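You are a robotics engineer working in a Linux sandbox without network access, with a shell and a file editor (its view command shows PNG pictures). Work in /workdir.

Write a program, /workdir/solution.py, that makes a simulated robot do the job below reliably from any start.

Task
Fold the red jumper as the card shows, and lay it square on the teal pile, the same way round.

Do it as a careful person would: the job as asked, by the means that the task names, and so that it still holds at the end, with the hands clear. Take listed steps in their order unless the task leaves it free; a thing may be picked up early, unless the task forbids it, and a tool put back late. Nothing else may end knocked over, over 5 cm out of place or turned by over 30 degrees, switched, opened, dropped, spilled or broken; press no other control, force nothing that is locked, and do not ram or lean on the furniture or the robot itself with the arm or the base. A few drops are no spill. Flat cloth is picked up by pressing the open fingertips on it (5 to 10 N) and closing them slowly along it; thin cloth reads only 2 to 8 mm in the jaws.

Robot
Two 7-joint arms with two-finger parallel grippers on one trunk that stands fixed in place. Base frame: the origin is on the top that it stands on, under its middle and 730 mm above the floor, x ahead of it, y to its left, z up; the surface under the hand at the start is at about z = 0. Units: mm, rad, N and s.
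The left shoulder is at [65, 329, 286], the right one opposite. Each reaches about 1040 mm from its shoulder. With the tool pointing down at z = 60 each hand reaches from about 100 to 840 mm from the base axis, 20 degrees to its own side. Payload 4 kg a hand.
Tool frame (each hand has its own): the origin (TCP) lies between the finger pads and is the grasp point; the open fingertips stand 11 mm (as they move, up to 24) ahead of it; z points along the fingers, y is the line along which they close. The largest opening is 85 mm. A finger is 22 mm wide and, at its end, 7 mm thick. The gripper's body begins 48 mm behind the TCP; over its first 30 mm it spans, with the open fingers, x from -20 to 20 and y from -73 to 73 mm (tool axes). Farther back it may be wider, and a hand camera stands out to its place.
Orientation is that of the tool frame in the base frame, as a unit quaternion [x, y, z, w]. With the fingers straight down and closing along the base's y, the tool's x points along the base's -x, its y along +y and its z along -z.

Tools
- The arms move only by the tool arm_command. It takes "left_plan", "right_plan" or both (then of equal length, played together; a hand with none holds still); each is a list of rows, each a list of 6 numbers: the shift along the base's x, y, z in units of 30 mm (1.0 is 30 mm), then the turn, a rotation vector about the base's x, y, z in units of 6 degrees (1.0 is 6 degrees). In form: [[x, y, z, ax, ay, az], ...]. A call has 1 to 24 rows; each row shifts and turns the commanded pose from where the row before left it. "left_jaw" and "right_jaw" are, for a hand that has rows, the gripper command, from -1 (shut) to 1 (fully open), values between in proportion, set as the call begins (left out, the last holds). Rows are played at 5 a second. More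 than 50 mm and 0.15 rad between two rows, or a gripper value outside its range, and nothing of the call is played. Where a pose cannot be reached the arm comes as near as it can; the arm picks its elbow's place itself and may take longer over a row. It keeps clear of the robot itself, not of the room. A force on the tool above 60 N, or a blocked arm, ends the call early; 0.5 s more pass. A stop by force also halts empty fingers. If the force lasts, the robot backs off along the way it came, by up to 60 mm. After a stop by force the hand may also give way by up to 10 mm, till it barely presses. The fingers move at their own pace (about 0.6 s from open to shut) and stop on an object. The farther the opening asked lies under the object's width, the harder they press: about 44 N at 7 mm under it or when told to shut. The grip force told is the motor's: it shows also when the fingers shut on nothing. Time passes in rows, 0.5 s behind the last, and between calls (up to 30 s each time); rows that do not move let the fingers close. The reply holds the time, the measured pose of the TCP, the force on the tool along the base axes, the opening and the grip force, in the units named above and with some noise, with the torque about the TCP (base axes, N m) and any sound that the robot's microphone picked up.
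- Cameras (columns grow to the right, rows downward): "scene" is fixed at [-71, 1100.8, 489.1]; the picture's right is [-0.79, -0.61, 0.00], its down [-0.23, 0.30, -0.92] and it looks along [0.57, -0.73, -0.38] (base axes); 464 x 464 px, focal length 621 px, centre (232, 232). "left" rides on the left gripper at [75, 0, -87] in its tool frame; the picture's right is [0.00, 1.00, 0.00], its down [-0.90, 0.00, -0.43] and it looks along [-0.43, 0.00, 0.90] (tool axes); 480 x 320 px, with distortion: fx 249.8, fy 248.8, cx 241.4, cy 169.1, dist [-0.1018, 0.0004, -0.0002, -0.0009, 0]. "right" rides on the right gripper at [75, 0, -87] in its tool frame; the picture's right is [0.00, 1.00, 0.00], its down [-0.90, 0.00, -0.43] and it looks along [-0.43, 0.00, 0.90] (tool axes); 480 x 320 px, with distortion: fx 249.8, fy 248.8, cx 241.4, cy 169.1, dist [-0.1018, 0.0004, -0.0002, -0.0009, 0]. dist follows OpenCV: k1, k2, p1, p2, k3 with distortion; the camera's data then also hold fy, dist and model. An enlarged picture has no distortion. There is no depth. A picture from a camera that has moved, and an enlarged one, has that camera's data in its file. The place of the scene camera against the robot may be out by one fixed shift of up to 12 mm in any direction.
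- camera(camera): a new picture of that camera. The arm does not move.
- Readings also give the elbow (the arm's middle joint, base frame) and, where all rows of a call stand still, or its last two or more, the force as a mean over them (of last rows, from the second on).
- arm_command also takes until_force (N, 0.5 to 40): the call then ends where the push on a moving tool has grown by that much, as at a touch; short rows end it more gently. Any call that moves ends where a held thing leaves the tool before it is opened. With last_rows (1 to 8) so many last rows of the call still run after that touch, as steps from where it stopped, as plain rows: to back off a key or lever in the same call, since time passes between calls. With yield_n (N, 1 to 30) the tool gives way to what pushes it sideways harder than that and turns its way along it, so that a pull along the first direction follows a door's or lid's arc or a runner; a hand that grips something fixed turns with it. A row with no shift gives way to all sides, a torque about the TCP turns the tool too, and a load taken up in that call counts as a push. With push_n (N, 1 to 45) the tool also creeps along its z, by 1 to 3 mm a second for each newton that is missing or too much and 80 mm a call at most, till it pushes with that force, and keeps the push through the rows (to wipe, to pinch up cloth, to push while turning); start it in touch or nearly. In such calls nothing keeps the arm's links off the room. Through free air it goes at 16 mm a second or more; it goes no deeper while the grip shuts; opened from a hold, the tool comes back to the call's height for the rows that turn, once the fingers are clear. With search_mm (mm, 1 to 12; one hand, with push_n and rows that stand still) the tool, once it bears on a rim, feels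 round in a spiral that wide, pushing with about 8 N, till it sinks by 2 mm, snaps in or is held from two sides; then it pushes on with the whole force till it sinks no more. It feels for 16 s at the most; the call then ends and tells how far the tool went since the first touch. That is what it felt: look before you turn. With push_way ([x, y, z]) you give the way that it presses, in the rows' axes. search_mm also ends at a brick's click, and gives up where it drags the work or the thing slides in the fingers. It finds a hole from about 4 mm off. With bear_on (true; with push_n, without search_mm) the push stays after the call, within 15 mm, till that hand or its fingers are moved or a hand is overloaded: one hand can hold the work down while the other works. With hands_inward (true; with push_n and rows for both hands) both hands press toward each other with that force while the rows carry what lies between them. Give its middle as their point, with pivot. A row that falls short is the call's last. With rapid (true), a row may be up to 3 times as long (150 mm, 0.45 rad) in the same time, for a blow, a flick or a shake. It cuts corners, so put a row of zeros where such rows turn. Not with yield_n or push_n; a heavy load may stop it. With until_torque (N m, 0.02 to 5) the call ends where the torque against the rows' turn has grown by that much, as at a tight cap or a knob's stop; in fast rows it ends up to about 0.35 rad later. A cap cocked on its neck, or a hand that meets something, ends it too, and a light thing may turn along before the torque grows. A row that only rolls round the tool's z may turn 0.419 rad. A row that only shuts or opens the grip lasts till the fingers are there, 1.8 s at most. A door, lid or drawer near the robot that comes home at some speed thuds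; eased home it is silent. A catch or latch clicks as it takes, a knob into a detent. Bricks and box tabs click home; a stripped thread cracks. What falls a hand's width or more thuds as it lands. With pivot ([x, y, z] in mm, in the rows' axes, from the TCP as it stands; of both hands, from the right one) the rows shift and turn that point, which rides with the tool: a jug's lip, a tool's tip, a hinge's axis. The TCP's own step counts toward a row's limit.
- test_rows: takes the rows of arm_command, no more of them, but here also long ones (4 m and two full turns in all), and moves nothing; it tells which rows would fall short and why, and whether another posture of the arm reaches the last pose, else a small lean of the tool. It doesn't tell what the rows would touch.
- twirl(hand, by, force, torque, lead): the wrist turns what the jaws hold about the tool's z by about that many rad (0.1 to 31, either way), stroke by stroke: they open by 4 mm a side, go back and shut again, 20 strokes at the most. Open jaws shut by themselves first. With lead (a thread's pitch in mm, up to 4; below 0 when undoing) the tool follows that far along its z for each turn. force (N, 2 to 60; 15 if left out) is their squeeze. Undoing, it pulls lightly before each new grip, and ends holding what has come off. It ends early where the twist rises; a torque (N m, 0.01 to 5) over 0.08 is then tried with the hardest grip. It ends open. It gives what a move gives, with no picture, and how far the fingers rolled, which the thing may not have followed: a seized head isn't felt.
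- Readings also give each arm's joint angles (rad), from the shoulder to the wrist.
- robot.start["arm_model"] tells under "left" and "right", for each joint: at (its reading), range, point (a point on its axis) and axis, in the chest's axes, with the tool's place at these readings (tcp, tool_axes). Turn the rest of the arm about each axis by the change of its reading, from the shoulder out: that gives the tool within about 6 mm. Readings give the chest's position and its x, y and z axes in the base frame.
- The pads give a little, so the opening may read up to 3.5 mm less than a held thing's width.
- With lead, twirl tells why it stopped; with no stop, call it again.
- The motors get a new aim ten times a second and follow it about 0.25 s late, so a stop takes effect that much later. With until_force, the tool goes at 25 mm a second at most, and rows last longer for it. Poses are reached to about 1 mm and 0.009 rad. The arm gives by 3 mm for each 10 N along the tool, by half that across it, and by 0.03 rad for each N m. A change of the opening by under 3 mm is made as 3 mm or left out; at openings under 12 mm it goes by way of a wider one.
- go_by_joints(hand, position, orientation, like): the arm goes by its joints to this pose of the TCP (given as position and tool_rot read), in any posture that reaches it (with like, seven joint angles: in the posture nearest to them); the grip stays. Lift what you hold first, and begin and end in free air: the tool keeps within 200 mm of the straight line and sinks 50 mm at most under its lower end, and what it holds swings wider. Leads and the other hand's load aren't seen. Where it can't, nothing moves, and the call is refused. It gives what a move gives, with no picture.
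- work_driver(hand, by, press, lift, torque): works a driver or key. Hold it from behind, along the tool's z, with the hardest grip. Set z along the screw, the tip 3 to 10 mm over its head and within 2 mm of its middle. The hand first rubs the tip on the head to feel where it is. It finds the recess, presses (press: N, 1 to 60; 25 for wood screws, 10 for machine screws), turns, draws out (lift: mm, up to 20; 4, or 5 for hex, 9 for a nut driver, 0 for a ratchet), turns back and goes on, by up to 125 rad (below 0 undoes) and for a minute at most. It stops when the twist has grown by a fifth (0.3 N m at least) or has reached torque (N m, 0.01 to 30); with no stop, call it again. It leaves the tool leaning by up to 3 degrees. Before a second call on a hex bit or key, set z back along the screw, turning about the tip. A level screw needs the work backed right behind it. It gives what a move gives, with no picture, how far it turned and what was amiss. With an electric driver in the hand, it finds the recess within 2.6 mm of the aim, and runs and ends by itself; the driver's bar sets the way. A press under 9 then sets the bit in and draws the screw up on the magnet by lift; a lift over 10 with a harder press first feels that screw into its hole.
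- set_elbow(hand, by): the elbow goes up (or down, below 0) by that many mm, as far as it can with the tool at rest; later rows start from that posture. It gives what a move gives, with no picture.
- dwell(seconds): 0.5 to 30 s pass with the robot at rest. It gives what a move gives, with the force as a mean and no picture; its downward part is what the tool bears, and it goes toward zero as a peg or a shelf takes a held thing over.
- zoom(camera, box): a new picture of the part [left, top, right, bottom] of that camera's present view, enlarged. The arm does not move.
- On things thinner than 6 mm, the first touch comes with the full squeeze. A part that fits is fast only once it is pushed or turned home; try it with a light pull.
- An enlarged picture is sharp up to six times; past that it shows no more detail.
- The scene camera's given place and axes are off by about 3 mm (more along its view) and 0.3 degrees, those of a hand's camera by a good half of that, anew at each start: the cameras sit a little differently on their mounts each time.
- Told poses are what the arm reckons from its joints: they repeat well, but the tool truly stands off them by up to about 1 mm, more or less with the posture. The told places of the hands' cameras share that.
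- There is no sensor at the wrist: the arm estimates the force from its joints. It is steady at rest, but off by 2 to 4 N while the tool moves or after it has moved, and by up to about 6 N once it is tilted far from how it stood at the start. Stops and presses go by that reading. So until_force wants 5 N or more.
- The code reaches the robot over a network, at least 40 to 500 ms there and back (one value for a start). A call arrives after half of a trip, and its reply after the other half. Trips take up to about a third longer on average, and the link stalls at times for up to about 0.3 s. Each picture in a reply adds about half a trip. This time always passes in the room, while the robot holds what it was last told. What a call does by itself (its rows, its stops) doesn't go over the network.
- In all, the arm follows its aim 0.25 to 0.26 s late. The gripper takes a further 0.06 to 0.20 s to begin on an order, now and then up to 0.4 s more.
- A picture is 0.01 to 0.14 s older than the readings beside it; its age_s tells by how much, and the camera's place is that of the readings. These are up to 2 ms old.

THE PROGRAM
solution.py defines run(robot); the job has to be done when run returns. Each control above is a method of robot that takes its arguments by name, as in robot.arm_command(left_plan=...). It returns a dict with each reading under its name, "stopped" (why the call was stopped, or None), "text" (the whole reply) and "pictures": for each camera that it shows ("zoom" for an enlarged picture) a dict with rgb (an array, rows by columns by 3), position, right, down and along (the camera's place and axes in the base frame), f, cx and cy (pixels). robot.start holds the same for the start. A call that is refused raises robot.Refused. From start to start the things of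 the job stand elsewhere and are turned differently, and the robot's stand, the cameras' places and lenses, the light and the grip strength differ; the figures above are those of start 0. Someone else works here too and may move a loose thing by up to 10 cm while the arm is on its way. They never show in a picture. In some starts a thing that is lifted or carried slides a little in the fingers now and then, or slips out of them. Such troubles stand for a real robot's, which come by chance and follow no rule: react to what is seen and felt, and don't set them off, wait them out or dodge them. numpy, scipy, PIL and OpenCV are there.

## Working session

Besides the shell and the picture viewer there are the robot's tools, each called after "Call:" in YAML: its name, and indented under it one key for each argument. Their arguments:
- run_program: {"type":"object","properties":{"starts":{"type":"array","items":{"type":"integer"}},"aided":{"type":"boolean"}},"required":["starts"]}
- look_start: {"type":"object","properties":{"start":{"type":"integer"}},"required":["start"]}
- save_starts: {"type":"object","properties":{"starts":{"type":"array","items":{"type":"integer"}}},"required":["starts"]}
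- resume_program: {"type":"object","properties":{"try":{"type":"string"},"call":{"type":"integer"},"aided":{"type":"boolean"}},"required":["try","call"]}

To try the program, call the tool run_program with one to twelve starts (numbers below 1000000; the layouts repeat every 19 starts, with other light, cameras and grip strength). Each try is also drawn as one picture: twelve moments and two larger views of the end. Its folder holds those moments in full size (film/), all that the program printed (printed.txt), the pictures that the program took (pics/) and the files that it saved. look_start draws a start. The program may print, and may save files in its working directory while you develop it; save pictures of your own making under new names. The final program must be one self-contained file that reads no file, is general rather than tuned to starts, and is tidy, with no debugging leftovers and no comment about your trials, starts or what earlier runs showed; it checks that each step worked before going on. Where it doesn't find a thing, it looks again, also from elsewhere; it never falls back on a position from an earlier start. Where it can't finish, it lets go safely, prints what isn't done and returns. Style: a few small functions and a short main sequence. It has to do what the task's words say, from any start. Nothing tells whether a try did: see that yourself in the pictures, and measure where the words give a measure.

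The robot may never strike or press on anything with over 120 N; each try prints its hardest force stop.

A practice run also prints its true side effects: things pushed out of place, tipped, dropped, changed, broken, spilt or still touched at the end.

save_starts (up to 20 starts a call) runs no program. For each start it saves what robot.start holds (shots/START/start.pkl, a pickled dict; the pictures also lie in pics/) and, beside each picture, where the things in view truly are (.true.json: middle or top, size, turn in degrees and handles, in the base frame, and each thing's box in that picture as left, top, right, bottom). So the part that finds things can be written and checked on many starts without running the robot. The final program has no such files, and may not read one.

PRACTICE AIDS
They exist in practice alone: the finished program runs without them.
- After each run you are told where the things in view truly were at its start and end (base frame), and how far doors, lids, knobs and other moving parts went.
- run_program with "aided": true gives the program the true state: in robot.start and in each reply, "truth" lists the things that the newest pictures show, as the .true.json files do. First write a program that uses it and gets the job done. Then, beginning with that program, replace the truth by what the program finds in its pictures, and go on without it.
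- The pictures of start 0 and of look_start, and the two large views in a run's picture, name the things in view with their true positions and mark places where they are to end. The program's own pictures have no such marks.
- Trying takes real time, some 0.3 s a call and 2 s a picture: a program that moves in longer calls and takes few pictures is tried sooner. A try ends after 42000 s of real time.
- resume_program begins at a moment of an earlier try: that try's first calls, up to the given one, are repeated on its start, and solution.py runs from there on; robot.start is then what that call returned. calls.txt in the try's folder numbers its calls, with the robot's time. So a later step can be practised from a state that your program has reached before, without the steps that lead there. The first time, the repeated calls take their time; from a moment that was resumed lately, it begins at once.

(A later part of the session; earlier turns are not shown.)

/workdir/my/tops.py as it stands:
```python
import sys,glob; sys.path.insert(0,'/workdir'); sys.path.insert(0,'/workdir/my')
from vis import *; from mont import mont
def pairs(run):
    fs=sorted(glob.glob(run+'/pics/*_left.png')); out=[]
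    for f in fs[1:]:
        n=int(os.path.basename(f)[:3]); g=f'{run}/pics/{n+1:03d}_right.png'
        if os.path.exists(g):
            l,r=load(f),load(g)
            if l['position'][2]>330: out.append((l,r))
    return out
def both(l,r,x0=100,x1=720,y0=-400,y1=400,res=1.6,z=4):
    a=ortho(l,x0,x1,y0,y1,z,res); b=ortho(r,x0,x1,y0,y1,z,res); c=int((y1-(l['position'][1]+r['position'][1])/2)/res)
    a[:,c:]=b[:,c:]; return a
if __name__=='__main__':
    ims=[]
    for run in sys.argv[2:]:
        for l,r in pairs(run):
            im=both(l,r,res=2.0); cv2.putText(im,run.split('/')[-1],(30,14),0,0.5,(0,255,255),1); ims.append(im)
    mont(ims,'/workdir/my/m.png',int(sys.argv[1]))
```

```bash
cd /workdir && cat my/scenes.py; cat my/stage.py | head -30; sed -n '/spread fault/,$p' runs/029_start524/log.txt | grep -E "heap|tips|truth" | cut -c1-200 | head -16; grep -B3 -A3 TROUBLE runs/029_start504/log.txt | cut -c1-420
```

```text
"""scenes.py cols prefix "starts" idx... : scene pictures (index from the end) cropped round the pile"""
import sys,glob,re; sys.path.insert(0,'/workdir'); sys.path.insert(0,'/workdir/my')
from tops import *
from stage import runs
ims=[]; only=sys.argv[3].split()
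for run in runs(sys.argv[2]):
    s=run.split('start')[-1]
    if only and s not in only: continue
    m=re.findall(r'RESULT.* pile (\S+) (\S+) (\S+)',open(run+'/log.txt').read())
    if not m: continue
    x,y,a=map(float,m[-1]); fs=sorted(glob.glob(run+'/pics/*_scene.png'))
    for i in sys.argv[4:]:
        p=load(fs[int(i)]); c=project(p,np.array([[x-20,y,130.]]))[0]; d=np.linalg.norm(np.array([x,y,100])-p['position']); h=170*p['f']/d
        M=np.array([[165/h,0,165-c[0]*165/h],[0,165/h,165-c[1]*165/h]])
        im=cv2.warpAffine(p['rgb'][...,::-1].copy(),M,(330,330),flags=cv2.INTER_CUBIC); im=(255*(im/255.)**0.65).astype(np.uint8)
        cv2.putText(im,s+' '+i,(4,14),0,0.5,(255,0,0),1); ims.append(im)
mont(ims,'/workdir/my/m.png',int(sys.argv[1]))
"""stage.py cols prefix tag[:n]... : top views of all runs with the prefix"""
import sys,glob,re; sys.path.insert(0,'/workdir'); sys.path.insert(0,'/workdir/my')
from tops import *
def runs(prefix): return sorted(glob.glob(f'/workdir/runs/{prefix}*'),key=lambda r:(r.split('/')[-1][:3],int(r.split('start')[-1])))
def tags(run): return [m for m in re.findall(r'^\[(\w+)\]',open(run+'/log.txt').read(),re.M) if m.startswith(('look','side','hemmed'))]
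def pairs(run):
    fs=sorted(glob.glob(run+'/pics/*.png')); out=[]
    for f,g in zip(fs[3:],fs[4:]):
        if f.endswith('left.png') and g.endswith('right.png'):
            l,r=load(f),load(g)
            if l['position'][2]>330 and r['position'][2]>330: out.append((l,r))
    return out
if __name__=='__main__':
    ims=[]; box=eval(os.environ.get('BOX','(140,600,-250,250)')); res=float(os.environ.get('RES',1.5)); only=os.environ.get('ONLY','').split()
    for run in runs(sys.argv[2]):
        if only and run.split('start')[-1] not in only: continue
        ps=pairs(run); tg=tags(run); v=[l for l in open(run+'/log.txt') if l.startswith('variant')]
        for want in sys.argv[3:]:
            name,_,n=want.partition(':'); idx=[i for i,t in enumerate(tg) if t==name]
            if len(idx)<=int(n or 0) or idx[int(n or 0)]>=len(ps): continue
            im=both(*ps[idx[int(n or 0)]],*box,res=res); im=(255*(im/255.)**0.7).astype(np.uint8)
            cv2.putText(im,run.split('start')[-1]+' '+(v[0][8:-1] if v else ''),(30,14),0,0.45,(255,0,0),1); ims.append(im)
    mont(ims,'/workdir/my/m.png',int(sys.argv[1]))
[heap] t=94.3 real=544 l:[290, 160, 180, 90, 0, 0] F[0, 0, 2] w40.3 sw2 r:[291, -59, 181, -88, 0, 0] F[-1, 0, 0] w39.9 sw8
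    tips [383.  249.9] [ 140.9 -179.4] [-28.6 -15.2]
[heap] t=96.5 real=546 l:[262, 275, 180, 90, 0, 0] F[-1, 0, 1] w40.3 sw1 r:[262, -205, 180, -90, 0, 1] F[0, 1, 1] w39.9 sw0
    tips [244.8  70.4] [ 140.  -238.4] [ -69.6 -119.3]
[heap] t=99.4 real=548 l:[193, 97, 180, 77, 0, 0] F[0, 1, 2] w40.3 sw3 r:[193, -263, 180, -90, 0, 0] F[2, 2, 1] w39.9 sw-4
    tips [384.  173.2] [ 139.9 -239.5] [69.6 50.9]
[heap] t=102.0 real=551 l:[261, 197, 180, 90, 0, 0] F[-1, -1, 2] w40.3 sw1 r:[262, -265, 180, -90, 0, 0] F[0, 1, 0] w39.9 sw0
    tips [385.2 248.2] [320.2 -22.8] [ 90.7 145.9]
[heap] t=105.0 real=553 l:[353, 274, 180, 90, 0, 0] F[-1, 0, 2] w40.3 sw1 r:[353, -48, 181, -90, 0, 0] F[1, 1, 2] w39.9 sw8
    tips [381.6 245.8] [ 143.7 -171.7] [-90.  -75.7]
    truth centre=[262, 9, 14] own_corners=[[368, 237, 17], [143, -250, 12], [175, -35, 1], [388, 43, 1]] neck=[284, -35, 2] top_z=63 0.39
[heap] t=117.5 real=563 l:[291, 160, 181, 90, 0, 0] F[0, -1, 2] w40.3 sw2 r:[291, -60, 181, -89, 0, 0] F[0, 0, 1] w39.9 sw7
    tips [384.5 249.4] [ 140.7 -179.4] [-28.1 -15.5]
[heap] t=120.3 real=565 l:[262, 274, 180, 90, 0, 0] F[0, -2, 1] w40.3 sw1 r:[262, -204, 180, -90, 0, 0] F[1, 0, -1] w39.9 sw1
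    tips [243.1  71.6] [ 140.  -239.4] [ -71.  -118.9]
[heap] t=123.1 real=568 l:[192, 98, 179, 78, 0, 0] F[1, -1, 2] w40.3 sw3 r:[192, -264, 180, -90, 0, 0] F[0, -1, 0] w39.9 sw-4
    elbow right 8 -> -12 [ 329. -147.  583.] drift [-5.]
    elbow right -4 -> -15 [ 329. -221.  602.] drift [5.]
    elbow right 0 -> -12 [ 329. -250.  604.] drift [1.]
   TROUBLE arm_command stopped in row 4 (right hand): the arm was blocked (upper arm on something outside); the commanded pose is now the measured one [] [([161.3, 365.2, 342.7], [0.11, -0.077, 0.23, 1.972, 0.079, 1.805, -1.447], [29.9, 338.9, 705.0]), ([160.9, -243.8, 341.2], [1.815, -0.271, 1.225, 1.969, -0.059, 1.735, 0.885], [95.0, -431.0, 693.1])]
[slack] t=72.5 real=668 l:[148, 365, 322, 89, -32, 0] F[-1, -2, -2] w2.8 sw3 r:[148, -244, 321, 88, -32, -1] F[0, 2, 0] w3.2 sw22
      left [0.11, -0.077, 0.23, 1.972, 0.079, 1.805, -1.447] [29.9, 338.9, 705.0]
      right [1.815, -0.271, 1.225, 1.969, -0.059, 1.735, 0.885] [95.0, -431.0, 693.1]
--
[shut] t=219.6 real=1666 l:[285, 105, 3, 3, 0, -6] F[-1, 0, 6] w3.2 sw6 r:[562, 92, 3, 3, 8, -6] F[2, 2, 5] w3.2 sw-21
    elbow right -21 -> -36 [510. -95. 310.] drift [26.]
[laid] t=224.8 real=1736 l:[288, 41, 16, 3, 5, 25] F[-1, -2, -1] w3.2 sw-2 r:[564, 44, 11, 0, 10, 25] F[1, 1, 3] w2.8 sw0
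   TROUBLE arm_command stopped in row 2 (right hand): the arm was blocked (upper arm on something outside); the commanded pose is now the measured one [] [([286.1, 30.8, 38.7], [1.19, 0.796, 0.091, 1.761, 0.243, 0.963, -1.339], [176.9, 51.9, 580.0]), ([558.2, 36.1, 33.5], [0.497, 0.853, 0.019, 1.648, -0.871, 0.41, 0.298], [341.1, -183.0, 562.0])]
<run_path>.Trouble: a move ended 81 mm short (stopped in row 2 (right hand): the arm was blocked (upper arm on something outside); the commanded pose is now the measured one)
    elbow right 1 -> -12 [ 287. -120.  712.] drift [-2.]
[look] t=249.1 real=1822 l:[288, 106, 380, 90, 0, 6] F[0, -1, -1] w40.0 sw-1 r:[287, -155, 381, -90, 0, -6] F[1, 1, 2] w39.6 sw2
```

```bash
cd /workdir && wc -l src/*.py && cat src/a_motion.py
```

```text
  318 src/a_motion.py
  133 src/b_vision.py
   89 src/c_hands.py
  384 src/d_steps.py
    4 src/v.py
   37 src/x_air.py
   27 src/x_elbow.py
   51 src/z_dev.py
 1043 total
"""Folds the red jumper as the card shows and lays it on the teal pile.

Lengths are in mm and angles in degrees. A pose is that of the shut fingertips:
x, y, z, the heading of the hand's camera, and how far the tool points off the
vertical along x and y. On the jumper, u runs from the neck to the hem and v to
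the robot's left.
"""
import cv2
import numpy as np
from scipy.spatial.transform import Rotation, Slerp

HANDS = ('left', 'right')
SIDE = {'left': 1, 'right': -1}
OTHER = {'left': 'right', 'right': 'left'}

UPPER_ARM, FOREARM, HAND, TIP = 421, 314, 334, 24
CARD_HALF, CARD_HEIGHT, CARD_SLOPE = 210, 265, 0.5
CARD_TO_WALL, CARD_TO_CORNER, SHELF_DEPTH, SHELF_HEIGHT = 223, 1180, 250, 608
NEAREST, FARTHEST, MOST_BEND = 256, 722, 1.94


class Trouble(Exception):
    """A step did not work."""


# ---------------------------------------------------------------- geometry

def unit(angle):
    return np.array([np.cos(np.radians(angle)), np.sin(np.radians(angle))])


def bearing(vector):
    return np.degrees(np.arctan2(vector[1], vector[0]))


def wrap(angle, period=360):
    return (angle + period / 2) % period - period / 2


def length(vectors):
    return np.linalg.norm(vectors, axis=-1, keepdims=True)


class Frame:
    """Axes u, v on the table."""

    def __init__(self, origin, angle):
        self.origin, self.angle = np.array(origin, float), angle
        self.u, self.v = unit(angle), unit(angle + 90)

    def at(self, u, v):
        return self.origin + u * self.u + v * self.v

    def local(self, points):
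        return (points - self.origin) @ np.array([self.u, self.v]).T


def pose(xy, z, heading, lean=(0, 0)):
    return np.array([*xy, z, heading, *lean], float)


def shifted(p, xy=(0, 0), z=0):
    return p + pose(xy, z, 0)


def rotation(p):
    lean = np.stack([p[..., 5], -p[..., 4], 0 * p[..., 4]], -1)
    turn = Rotation.from_rotvec(p[..., 3:4] * [0, 0, 1], degrees=True)
    return Rotation.from_rotvec(lean, degrees=True) * turn * Rotation.from_quat([1, 0, 0, 0])


def shoulder(hand):
    return np.array([60, 330 * SIDE[hand], 286.0])


def wrist_at(p):
    return p[..., :3] - rotation(p).apply([0, 0, HAND])


def hand_parts(path, wrist):
    """The middles of the gripper's body and of its camera."""
    body = path[:, :3] + (wrist - path[:, :3]) / 3
    return body, body + 75 * np.c_[unit(path[:, 3]).T, 0 * path[:, 3]]


def drawn_back(width):
    """How far the open fingertips stand behind the shut ones."""
    return np.interp(width, [0, 20, 40, 60, 85], [0, 0.4, 2.1, 5.6, 13])


def elbow_at(hand, wrist, swing):
    """Where the elbow is when it is swung outward by that angle from its highest place."""
    reach = length(wrist - shoulder(hand))
    along = (wrist - shoulder(hand)) / reach
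    out = np.cross([0, 0, 1], along)
    out /= length(out)
    foot = (UPPER_ARM ** 2 - FOREARM ** 2 + reach ** 2) / (2 * reach)
    radius = np.sqrt(np.maximum(UPPER_ARM ** 2 - foot ** 2, 1))
    up, aside = unit(swing)
    return shoulder(hand) + foot * along + radius * (up * np.cross(along, out) + aside * SIDE[hand] * out)


def joint_angles(hand, wrist, turn, swing):
    elbow = elbow_at(hand, wrist, swing)
    upper = elbow - shoulder(hand)
    ahead = np.sign(upper[:2] @ (wrist - shoulder(hand))[:2])
    j1, j2 = np.radians(bearing(ahead * upper)), ahead * np.arccos(upper[2] / UPPER_ARM)
    link = Rotation.from_euler('ZY', [j1, j2])
    fore = link.inv().apply(wrist - elbow)
    j3, j4 = np.radians(bearing(fore)), np.arccos(fore[2] / length(fore)[0])
    link = link * Rotation.from_euler('ZY', [j3, j4])
    j5, j6, j7 = (link.inv() * turn).as_euler('ZYZ')
    k = SIDE[hand]
    return np.array([-k * j1, j2, k * j3, j4, k * j5, j6, k * wrap(j7 - np.pi, 2 * np.pi)])


def drifting(hand, wrists, turns, swing):
    """The swings of the elbow along a path on which the arm moves its joints as little as it can."""
    swings = [swing]
    for i in range(1, len(wrists)):
        before = joint_angles(hand, wrists[i - 1], turns[i - 1], swings[-1])
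        same, more = (wrap(joint_angles(hand, wrists[i], turns[i], swings[-1] + a) - before, np.pi) for a in (0, 1))
        swings.append(swings[-1] - np.clip((more - same) @ same / ((more - same) @ (more - same)), -6, 6))
    return np.array(swings)[:, None]


# ---------------------------------------------------------------- moving

class Arms:
    """Moves the hands along paths and keeps wrists and elbows clear of the room."""

    def __init__(self, robot):
        self.robot, self.state = robot, robot.start
        self.card = None
        self.heading, self.sunk = {}, dict.fromkeys(HANDS, 0)
        for hand in HANDS:
            azimuth = bearing(np.array(self.state[hand + '_position']) - shoulder(hand))
            self.heading[hand] = azimuth - SIDE[hand] * np.degrees(self.state[hand + '_joint angles'][6])

    @property
    def wall(self):
        return self.card[0] + CARD_TO_WALL

    def pose(self, hand):
        tool = Rotation.from_quat(self.state[hand + '_tool_rot'])
        axis = tool.apply([0, 0, 1])
        lean = unit(bearing(axis)) * np.degrees(np.arccos(np.clip(-axis[2], -1, 1)))
        upright = Rotation.from_rotvec([-lean[1], lean[0], 0], degrees=True) * tool
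        heading = self.heading[hand] + wrap(bearing(upright.apply([1, 0, 0])) - self.heading[hand])
        return np.array([*(self.state[hand + '_position'] + TIP * axis + self.sunk[hand]), heading, *lean])

    def width(self, hand):
        return self.state[hand + '_width']

    def overlap(self, points, radius):
        """How far, along x, balls at these points reach into the wall, its shelf or the card."""
        x, y, z = (points + [radius, 0, 0]).T
        shelf = np.minimum(x - (self.wall - SHELF_DEPTH), 3 * (z + radius - SHELF_HEIGHT))
        card = np.min([x + radius / 4 - self.card[0] - CARD_SLOPE * np.minimum(z, CARD_HEIGHT),
                       2 * (CARD_HEIGHT + radius - z), 2 * (CARD_HALF + radius - abs(y - self.card[1]))], 0)
        return np.max([x - self.wall, shelf, card, 0 * x], 0)

    def swing(self, hand):
        """By how much the elbow is swung outward now."""
        elbows = elbow_at(hand, wrist_at(self.pose(hand)), np.arange(-90, 91)[:, None])
        return np.argmin(length(elbows - self.state[hand + '_elbow'])) - 90

    def elbow_overlap(self, hand, wrists, swing):
        """How far, for each place of the wrist, the elbow reaches into the shelf and into the side wall."""
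        x, y, z = elbow_at(hand, wrists, swing).T
        gap = np.hypot(np.maximum(self.wall - SHELF_DEPTH - x, 0), np.maximum(SHELF_HEIGHT - z, 0))
        return np.maximum([85 - gap, self.card[1] - CARD_TO_CORNER + 133 - y], 0)

    def elbow_fault(self, hand, wrists, swings, margin):
        return max(self.elbow_overlap(hand, wrists, swings + off).max() for off in (-margin, 0, margin))

    def swing_elbow(self, hand, swing):
        """Lifts or lowers the elbow toward that swing, as far as that goes without passing over the top."""
        wrist, now = wrist_at(self.pose(hand)), self.swing(hand)
        aim = np.sign(now) * max(swing * np.sign(now), 12)
        if abs(aim - now) > 4 and (swing * now > 0 or abs(now) > 12):
            by = elbow_at(hand, wrist, aim)[2] - elbow_at(hand, wrist, now)[2]
            self.state = self.robot.set_elbow(hand=hand, by=float(by))

    def mind_elbow(self, hand, wrists, turns):
        """Swings the elbow, inward if it can, out of the way of what it would meet along this path."""
        now, p = self.swing(hand), self.pose(hand)
        drift = drifting(hand, wrists, turns, now) - now
        free = p[2] > 45 and length(p[:3] - self.pose(OTHER[hand])[:3])[0] > 200

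        def cost(a):
            outward = (a + drift.max() > (-3 if a == now else -9)) * self.elbow_fault(hand, wrists, 10, 12)
            return self.elbow_fault(hand, wrists, a + drift, 4 if a == now else 9) + outward / 4 + abs(a - now) / 15
        swing = min([now] + [a for a in range(-36, 61, 3) if abs(a) > 10 and (free or a * now > 0)], key=cost)
        if swing != now: say('    elbow', hand, now, '->', swing, wrists[-1].round(), 'drift', drift[-1].round())  # dev
        self.swing_elbow(hand, swing)
        if free and abs(self.swing(hand) - swing) > 6:
            self.go_by_joints(hand, p, np.clip(swing, -12, 12))
            self.swing_elbow(hand, swing)

    def wrist_push(self, hand, paths, wrists):
        """The shift that takes the wrist into reach, and it and the camera away from all that they could meet."""
        tips, wrist = paths[hand][:, :3], wrists[hand]
        (body, camera), (other_body, other_camera) = (hand_parts(paths[h], wrists[h]) for h in (hand, OTHER[hand]))
        reach = length(wrist - shoulder(hand))
        push = (wrist - shoulder(hand)) / reach * (np.clip(reach, NEAREST, FARTHEST) - reach)
        forearm = (wrist - elbow_at(hand, wrist, 0)) / FOREARM
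        push[:, 0] -= np.max([self.overlap(wrist, 68), self.overlap(wrist - 80 * forearm, 52), 3 * self.overlap(camera, 26),
                              2 * self.elbow_overlap(hand, wrist, -22)[0]], 0)
        for h, part, room in ((hand, 0.4, 130), (OTHER[hand], 0.4, 135), (OTHER[hand], 1, 175)):
            off = (tips + part * (wrist - tips) - shoulder(h)) * [1, 1, 0]
            push[:, :1] += np.maximum(room - length(off), 0) / part
        bend = np.arccos(np.clip((forearm * (tips - wrist)).sum(1, keepdims=True) / HAND, -1, 1))
        push -= forearm * 150 * np.maximum(bend - MOST_BEND, 0)
        for off, room in ((wrist - wrists[OTHER[hand]], 175), (camera - other_body, 88), (body - other_camera, 88)):
            push += off / length(off) * np.maximum(room - length(off), 0) * 88 / room
        return push

    def eased(self, paths):
        """The tool's turns along the paths, leant no more than the wrists need."""
        count = len(next(iter(paths.values())))
        both = {h: paths.get(h, np.tile(self.pose(h), (count, 1))) for h in HANDS}
        wanted = {h: -rotation(both[h]).apply([0, 0, 1]) for h in HANDS}
        wrist = {h: both[h][:, :3] + HAND * wanted[h] for h in HANDS}
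        for _ in range(150):
            for h, path in paths.items():
                back = wrist[h] + 0.6 * self.wrist_push(h, both, wrist) - path[:, :3]
                wrist[h][1:] = (path[:, :3] + HAND * back / length(back))[1:]
        turns = {}
        for h, path in paths.items():
            back = (wrist[h] - path[:, :3]) / HAND
            least = np.c_[np.cross(wanted[h], back), 1 + (wanted[h] * back).sum(1)]
            turns[h] = Rotation.from_quat(least) * rotation(path)
        return turns

    def leant(self, hand, p):
        """The pose, leant across the fingers where that brings it into reach and leaves both tips level."""
        def cost(q):
            reach = length(wrist_at(q) - shoulder(hand))[0]
            return abs(reach - np.clip(reach, NEAREST, FARTHEST)) + 2 * length(q - p)[0]
        return min((p + pose((0, 0), 0, 0, a * unit(p[3])) for a in range(-28, 29)), key=cost)

    def touching(self, goals, width, press):
        """The goals at the height where the lowest fingertip is that far into the table."""
        turns = self.eased({h: np.array([shifted(g, z=-press - g[2])] * 2) for h, g in goals.items()})
        corners = [[x, y * (width / 2 + 7), -drawn_back(width)] for x in (-11, 11) for y in (-1, 1)]
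        return {h: pose(g[:2], -press - turns[h][1].apply(corners)[:, 2].min(), g[3], g[4:]) for h, g in goals.items()}

    def rows(self, goals, step, turn):
        """Places and turns of the tool, one for each row, through the goals."""
        knots = len(next(iter(goals.values())))
        fine = np.linspace(0, knots, 24 * knots + 1)
        paths = {h: np.array([np.interp(fine, range(knots + 1), c) for c in np.vstack([self.pose(h), g]).T]).T
                 for h, g in goals.items()}
        for h, path in paths.items():
            out = path[1:, :3] - shoulder(h)
            path[1:, :2] -= (out / length(out) * np.maximum(length(out) - (FARTHEST + HAND - 6), 0))[:, :2]
        turns = self.eased(paths)
        places = {h: paths[h][:, :3] - turns[h].apply([0, 0, TIP]) for h in paths}
        cost = [length(np.diff(places[h], axis=0))[:, 0] / step for h in paths]
        cost += [np.degrees((turns[h][1:] * turns[h][:-1].inv()).magnitude()) / turn for h in paths]
        clock = np.r_[0, np.cumsum(np.max(cost, 0) + 1e-6)]
        stops = clock[::24]
        ticks = np.concatenate([[0]] + [np.linspace(a, b, int(np.ceil(b - a)) + 1)[1:] for a, b in zip(stops, stops[1:])])
        return {h: (np.array([np.interp(ticks, clock, c) for c in places[h].T]).T,
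                    Slerp(clock, turns[h])(np.minimum(ticks, clock[-1]))) for h in paths}

    def move(self, goals, jaw=None, step=48, turn=8, pressing=False):
        """Takes each hand in goals through its pose or list of poses, both in step."""
        goals = {h: np.reshape(g, (-1, 6)) for h, g in goals.items()}
        rows = self.rows(goals, step, turn)
        count = len(next(iter(rows.values()))[0]) - 1
        wrists = {h: places - turns.apply([0, 0, HAND - TIP]) for h, (places, turns) in rows.items()}
        tight = [h for h in rows if any(self.elbow_fault(h, wrists[h], a, 12) for a in (10, self.swing(h)))]
        size = -(-count // -(-count // (6 if tight else 24)))
        for first in range(0, count, size):
            call, last = {}, min(first + size, count)
            for h in tight:
                self.mind_elbow(h, wrists[h][first:last + 3], rows[h][1][first:last + 3])
            for h, (places, turns) in rows.items():
                spins = (turns[first + 1:last + 1] * turns[first:last].inv()).as_rotvec(degrees=True)
                call[h + '_plan'] = np.c_[np.diff(places[first:last + 1], axis=0) / 30, spins / 6].tolist()
                if jaw is not None:
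                    call[h + '_jaw'] = jaw / 42.5 - 1
            self.state = self.robot.arm_command(**call)
            for h, (places, turns) in rows.items():
                self.sunk[h] = (places[last] - self.state[h + '_position']) * (pressing and not self.state['stopped'])
                for aim in turns[first + 1:last + 1].apply([1, 0, 0]):
                    self.heading[h] += wrap(bearing(aim) - self.heading[h])
            miss = max(length(places[last] - self.state[h + '_position'])[0] for h, (places, _) in rows.items())
            if miss > 30:
                raise Trouble(f"a move ended {miss:.0f} mm short ({self.state['stopped'] or 'out of reach'})")

    def hold(self, hands, jaw):
        self.move({h: self.pose(h) for h in hands}, jaw)

    def go_by_joints(self, hand, p, swing):
        try:
            self.state = self.robot.go_by_joints(hand=hand, position=self.state[hand + '_position'],
                                                 orientation=rotation(p).as_quat().tolist(),
                                                 like=joint_angles(hand, wrist_at(p), rotation(p), swing).tolist())
            self.heading[hand] = p[3]
        except self.robot.Refused:
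            return

    def unwind(self, hand, heading=None):
        """Brings a free arm into its plain posture, elbow up as far as there is room, and turns the hand."""
        p = self.pose(hand)
        p[3] = p[3] if heading is None else heading
        swing = min(range(0, -37, -3), key=lambda a: self.elbow_fault(hand, wrist_at(p)[None], a, 9))
        self.swing_elbow(hand, swing)
        if abs(joint_angles(hand, wrist_at(p), rotation(p), swing) - self.state[hand + '_joint angles']).max() > 0.45:
            self.go_by_joints(hand, p, swing)
        if abs(self.heading[hand] - p[3]) > 30:
            self.move({hand: p})

    def picture(self, camera):
        return self.robot.camera(camera=camera)['pictures'][camera]
```

```bash
cd /workdir && cat src/b_vision.py
```

```text
# ---------------------------------------------------------------- seeing

RED, TEAL, PILE_HEIGHT = 0.17, -0.08, 51
BODY_LENGTH, SHOULDER_OUT = 355, 152
FOLD_AT_SHOULDER, FOLD_AT_HEM = 94, 76
GRID = np.stack(np.meshgrid(np.arange(0, 780, 2.0), np.arange(-640, 900, 2.0), indexing='ij'), -1)


def project(picture, points):
    off = points - np.array(picture['position'])
    depth = np.maximum(off @ picture['along'], 1e-3)
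    x, y = off @ picture['right'] / depth, off @ picture['down'] / depth
    k1, k2, p1, p2, k3 = picture.get('dist', np.zeros(5))
    r = np.minimum(x * x + y * y, 2.5)
    gain = 1 + r * (k1 + r * (k2 + r * k3))
    x, y = x * gain + 2 * p1 * x * y + p2 * (r + 2 * x * x), y * gain + p1 * (r + 2 * y * y) + 2 * p2 * x * y
    return picture['cx'] + picture['f'] * x, picture['cy'] + picture.get('fy', picture['f']) * y


def redness(picture):
    """Above zero on red cloth and below it on teal, whatever the light."""
    rgb = cv2.GaussianBlur(picture['rgb'].astype(np.float32), (0, 0), 0.7)
    rgb *= 150 / np.percentile(rgb[:190].reshape(-1, 3), 60, axis=0)
    return (rgb[..., 0] - rgb[..., 1]) / (rgb.sum(-1) + 25)


def sample(picture, image, xy, z):
    """The image's values at a grid of places; 0 where they are out of view."""
    points = np.dstack([xy, np.broadcast_to(z, xy.shape[:2])])
    column, row = (a.astype(np.float32) for a in project(picture, points))
    return cv2.remap(image, column, row, cv2.INTER_LINEAR)


def largest_patch(mask, gap=3, link=1):
    """The table points of the largest part of a mask on GRID, its gaps filled and near pieces counted in."""
    mask = cv2.morphologyEx(mask.astype(np.uint8), cv2.MORPH_CLOSE, np.ones((gap, gap), np.uint8))
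    mask = cv2.medianBlur(mask, 3)
    count, labels, stats, _ = cv2.connectedComponentsWithStats(cv2.dilate(mask, np.ones((link, link), np.uint8)))
    return GRID[labels * mask == 1 + np.argmax(stats[1:, 4])] if count > 1 else np.empty((0, 2))


def find_card(picture, near=None):
    """The middle of the card's foot, from its four red figures; None if they don't show."""
    feet = GRID[120::2, 320::2]
    figures = [(y, z) for y in (-108, -92, 92, 108) for z in (93, 113, 180, 215)]
    blanks = [(y, z) for y in (-160, -45, 0, 45, 160) for z in (103, 160)] + [(y, z) for y in (-100, 100) for z in (60, 143)]
    red = np.clip(redness(picture) / 0.12, 0, 1).astype(np.float32)
    on, off = (np.mean([sample(picture, red, feet + [CARD_SLOPE * z, y], z) for y, z in spots], 0)
               for spots in (figures, blanks))
    score = cv2.GaussianBlur(on - off, (0, 0), 1.5)
    if near is not None:
        score[length(feet - near)[..., 0] > 115] = 0
    return feet[np.unravel_index(np.argmax(score), score.shape)] if score.max() > 0.25 else None


def find_pile(picture):
    """The frame of the teal pile seen from above, u toward its collar; None if it is not all in view."""
    red = sample(picture, redness(picture), GRID, PILE_HEIGHT - 6)
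    teal = largest_patch(red < TEAL, 15)
    if len(teal) < 100:
        return None
    centre, size, angle = cv2.minAreaRect(teal.astype(np.float32))
    if not 165 < min(size) <= max(size) < 225:
        return None
    frames = [Frame(centre, wrap(angle + turn + 2)) for turn in (0, 90, 180, 270)]
    inside = (abs(frames[0].local(GRID)) < 72).all(-1)
    band = GRID[inside & (red > 0.4 * np.median(red[inside]))]
    return min(frames, key=lambda f: f.local(band)[:, 0].mean() + f.local(band)[:, 0].std())


def find_band(picture, pile):
    """How far along the pile the upper line of the red jumper's band lies, and how it is turned."""
    red, local = sample(picture, redness(picture), GRID, 78), pile.local(GRID)
    collar = edge(pile.local(largest_patch(red > RED, 15)), 0, 1, -60, 60)
    inside = (abs(local[..., 1]) < 60) & (abs(local[..., 0] - collar + 85) < 45)
    band = local[inside & (red < 0.6 * np.median(red[inside]))]
    left, right = edge(band, 0, 1, 16, 56), edge(band, 0, 1, -56, -16)
    return (left + right) / 2, bearing([72, right - left])


def find_tip(points, direction):
    """The middle of the cloth's outermost tip in that direction."""
    if not len(points):
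        raise Trouble('the red jumper is out of view')
    tip = points[np.argmax(points @ unit(direction))]
    return points[length(points - tip)[:, 0] < 40].mean(0)


def edge(points, axis, sign, low, high):
    """The cloth's usual outer limit along one axis, between two values of the other."""
    across = points[:, 1 - axis]
    strips = [points[(across >= a) & (across < a + 4), axis] for a in np.arange(low, high, 4)]
    limits = [(sign * strip).max() for strip in strips if len(strip)]
    if not limits:
        raise Trouble('the jumper does not lie as it should')
    return sign * (np.median(limits) + 0.7)


def sides(points, u):
    """The left and the right edge of the jumper's body at u."""
    body = points[abs(points[:, 1]) < 185]
    return np.array([edge(body, 1, k, u - 8, u + 8) for k in (1, -1)])


def find_body(points):
    """The frame of the spread jumper, from its hem and its sides."""
    if len(points) < 1000:
        raise Trouble('the red jumper is out of view')
    body = Frame((0, np.median(points[points[:, 0] > points[:, 0].max() - 100, 1])), 0)
    back = np.array([-150, -120, -90, -60, -30])
    for _ in range(3):
        local = body.local(points)
        hem = edge(local, 0, 1, -70, 70)
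        slope, v = np.polyfit(back, [sides(local, hem + b).mean() for b in back], 1)
        skew = (edge(local, 0, 1, v - 95, v - 35) - edge(local, 0, 1, v + 35, v + 95)) / 130
        angle = body.angle + bearing([1, 0.6 * slope + 0.4 * skew])
        body = Frame(body.at(hem, v) - BODY_LENGTH * unit(angle), angle)
    return body


def find_cuff(points, k):
    """The middle of the end of the sleeve that lies out to side k, and the sleeve's direction."""
    root = np.array([96, 40 * k])
    sleeve = points[k * points[:, 1] > max(FOLD_AT_SHOULDER + 15, (k * points[:, 1]).max() - 70)] - root
    if len(sleeve) < 20:
        raise Trouble('the cuff was not found')
    end = sleeve[length(sleeve)[:, 0] > length(sleeve).max() - 45]
    along = end @ unit(bearing(end.mean(0)))
    reach = np.percentile(along, 97)
    direction = bearing(end[along > reach - 22].mean(0))
    return root + reach * unit(direction), direction
```

```bash
cd /workdir && cat src/c_hands.py
```

```text
# ---------------------------------------------------------------- handling and looking

def arc(start, end, rise, count=6):
    """Poses over an arch from one pose to another."""
    part = np.linspace(0, np.pi, count + 1)[1:, None]
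    return start + (end - start) * (1 - np.cos(part)) / 2 + np.sin(part) * pose((0, 0), rise, 0)


def pinch(arms, grips, width, inward=(0, 0), press=0.5):
    """Presses the open fingertips on the cloth and shuts them, the outer one sliding inward to the grip."""
    slide = np.array(inward) * width / 2
    if any(arms.overlap(g[:3], 40) for g in grips.values()):
        raise Trouble('the jumper lies too near to the wall or the card')
    for again in range(3):
        grips = {h: arms.leant(h, shifted(g, again * 3 * np.array(inward))) for h, g in grips.items()}
        down = arms.touching({h: shifted(g, -slide) for h, g in grips.items()}, width, press + again)
        arms.move({h: [shifted(g, z=np.clip(arms.pose(h)[2], 60, 150)), shifted(g, z=50)] for h, g in down.items()}, jaw=width)
        arms.move(down, step=25, pressing=True)
        log(arms, 'down')  # dev
        arms.move({h: [g, g] for h, g in arms.touching(grips, 0, press + again).items()}, jaw=0, step=20, pressing=True)
        log(arms, 'shut')  # dev
        grips = {h: g for h, g in grips.items() if arms.width(h) < 1.2}
        if not grips:
            return
        arms.hold(grips, width)
        arms.move({h: shifted(arms.pose(h), z=60) for h in grips})
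    raise Trouble('the fingers did not catch the cloth')


def check_held(arms, hands):
    if any(arms.width(h) < 0.7 for h in hands):
        raise Trouble('the jumper slipped out of the fingers')


def let_go(arms, hands, way, width=26):
    """Opens the fingers, strokes the edge flat along that way and lifts them."""
    log(arms, 'laid')  # dev
    arms.hold(hands, width)
    arms.move({h: [shifted(arms.pose(h), way, 9), shifted(arms.pose(h), way, 75)] for h in hands})


def put_down(arms):
    """Lowers whatever the hands hold, opens them and lifts them clear."""
    holding = [h for h in HANDS if 0.7 < arms.width(h) < 20]
    for goal, hands, jaw in ((lambda p: shifted(p, z=min(100 - p[2], 0)), holding, None), (lambda p: p, HANDS, 40),
                             (lambda p: shifted(p, (-15, 0), max(170 - p[2], 0)), HANDS, 40)):
        try:
            if hands:
                arms.move({h: goal(arms.pose(h)) for h in hands}, jaw)
        except Trouble:
            continue


def aside(arms, hand, y):
    """A pose where the hand waits on its own side of the line y."""
    return pose((arms.wall - 360, y + 330 * SIDE[hand]), 220, 45 * SIDE[hand])


def outward(hand, xy):
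    """The heading that puts the camera on the hand's own side, as far as its wrist turns."""
    k = SIDE[hand]
    return k * min(90, 138 + k * bearing(xy - shoulder(hand)[:2]))


def look(arms, y, level=8):
    """The table points that the jumper covers, each half seen by the hand above it."""
    ways = {}
    for h, k in SIDE.items():
        p, xy = arms.pose(h), np.array([min(arms.wall - 360, 350), y + 130 * k])
        back = (np.clip(p[0], xy[0] - 60, xy[0] + 40), y + k * max(k * (p[1] - y), 130))
        ways[h] = [shifted(p, z=max(100 - p[2], 0)), pose(back, max(p[2], 170), outward(h, xy)),
                   pose(xy, 380, outward(h, xy), (0, 6 * k))]
    for part in (slice(2), 2):
        arms.move({h: way[part] for h, way in ways.items()}, jaw=40)
        for h in HANDS:
            arms.unwind(h)
    log(arms, 'look')  # dev
    left, right = (sample(p, redness(p), GRID, level) for p in map(arms.picture, HANDS))
    show_truth(arms)  # dev
    arms.move({h: shifted(arms.pose(h), z=-210) for h in HANDS})
    return largest_patch(np.where(GRID[..., 1] > y, left, right) > RED)


def look_down(arms, xy):
    """A picture from straight above that place, taken with the left hand leant clear of the shelf."""
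    arms.move({'left': pose(xy + [38, -50], 300, 90, (20, 12))})
    return arms.picture('left')
```

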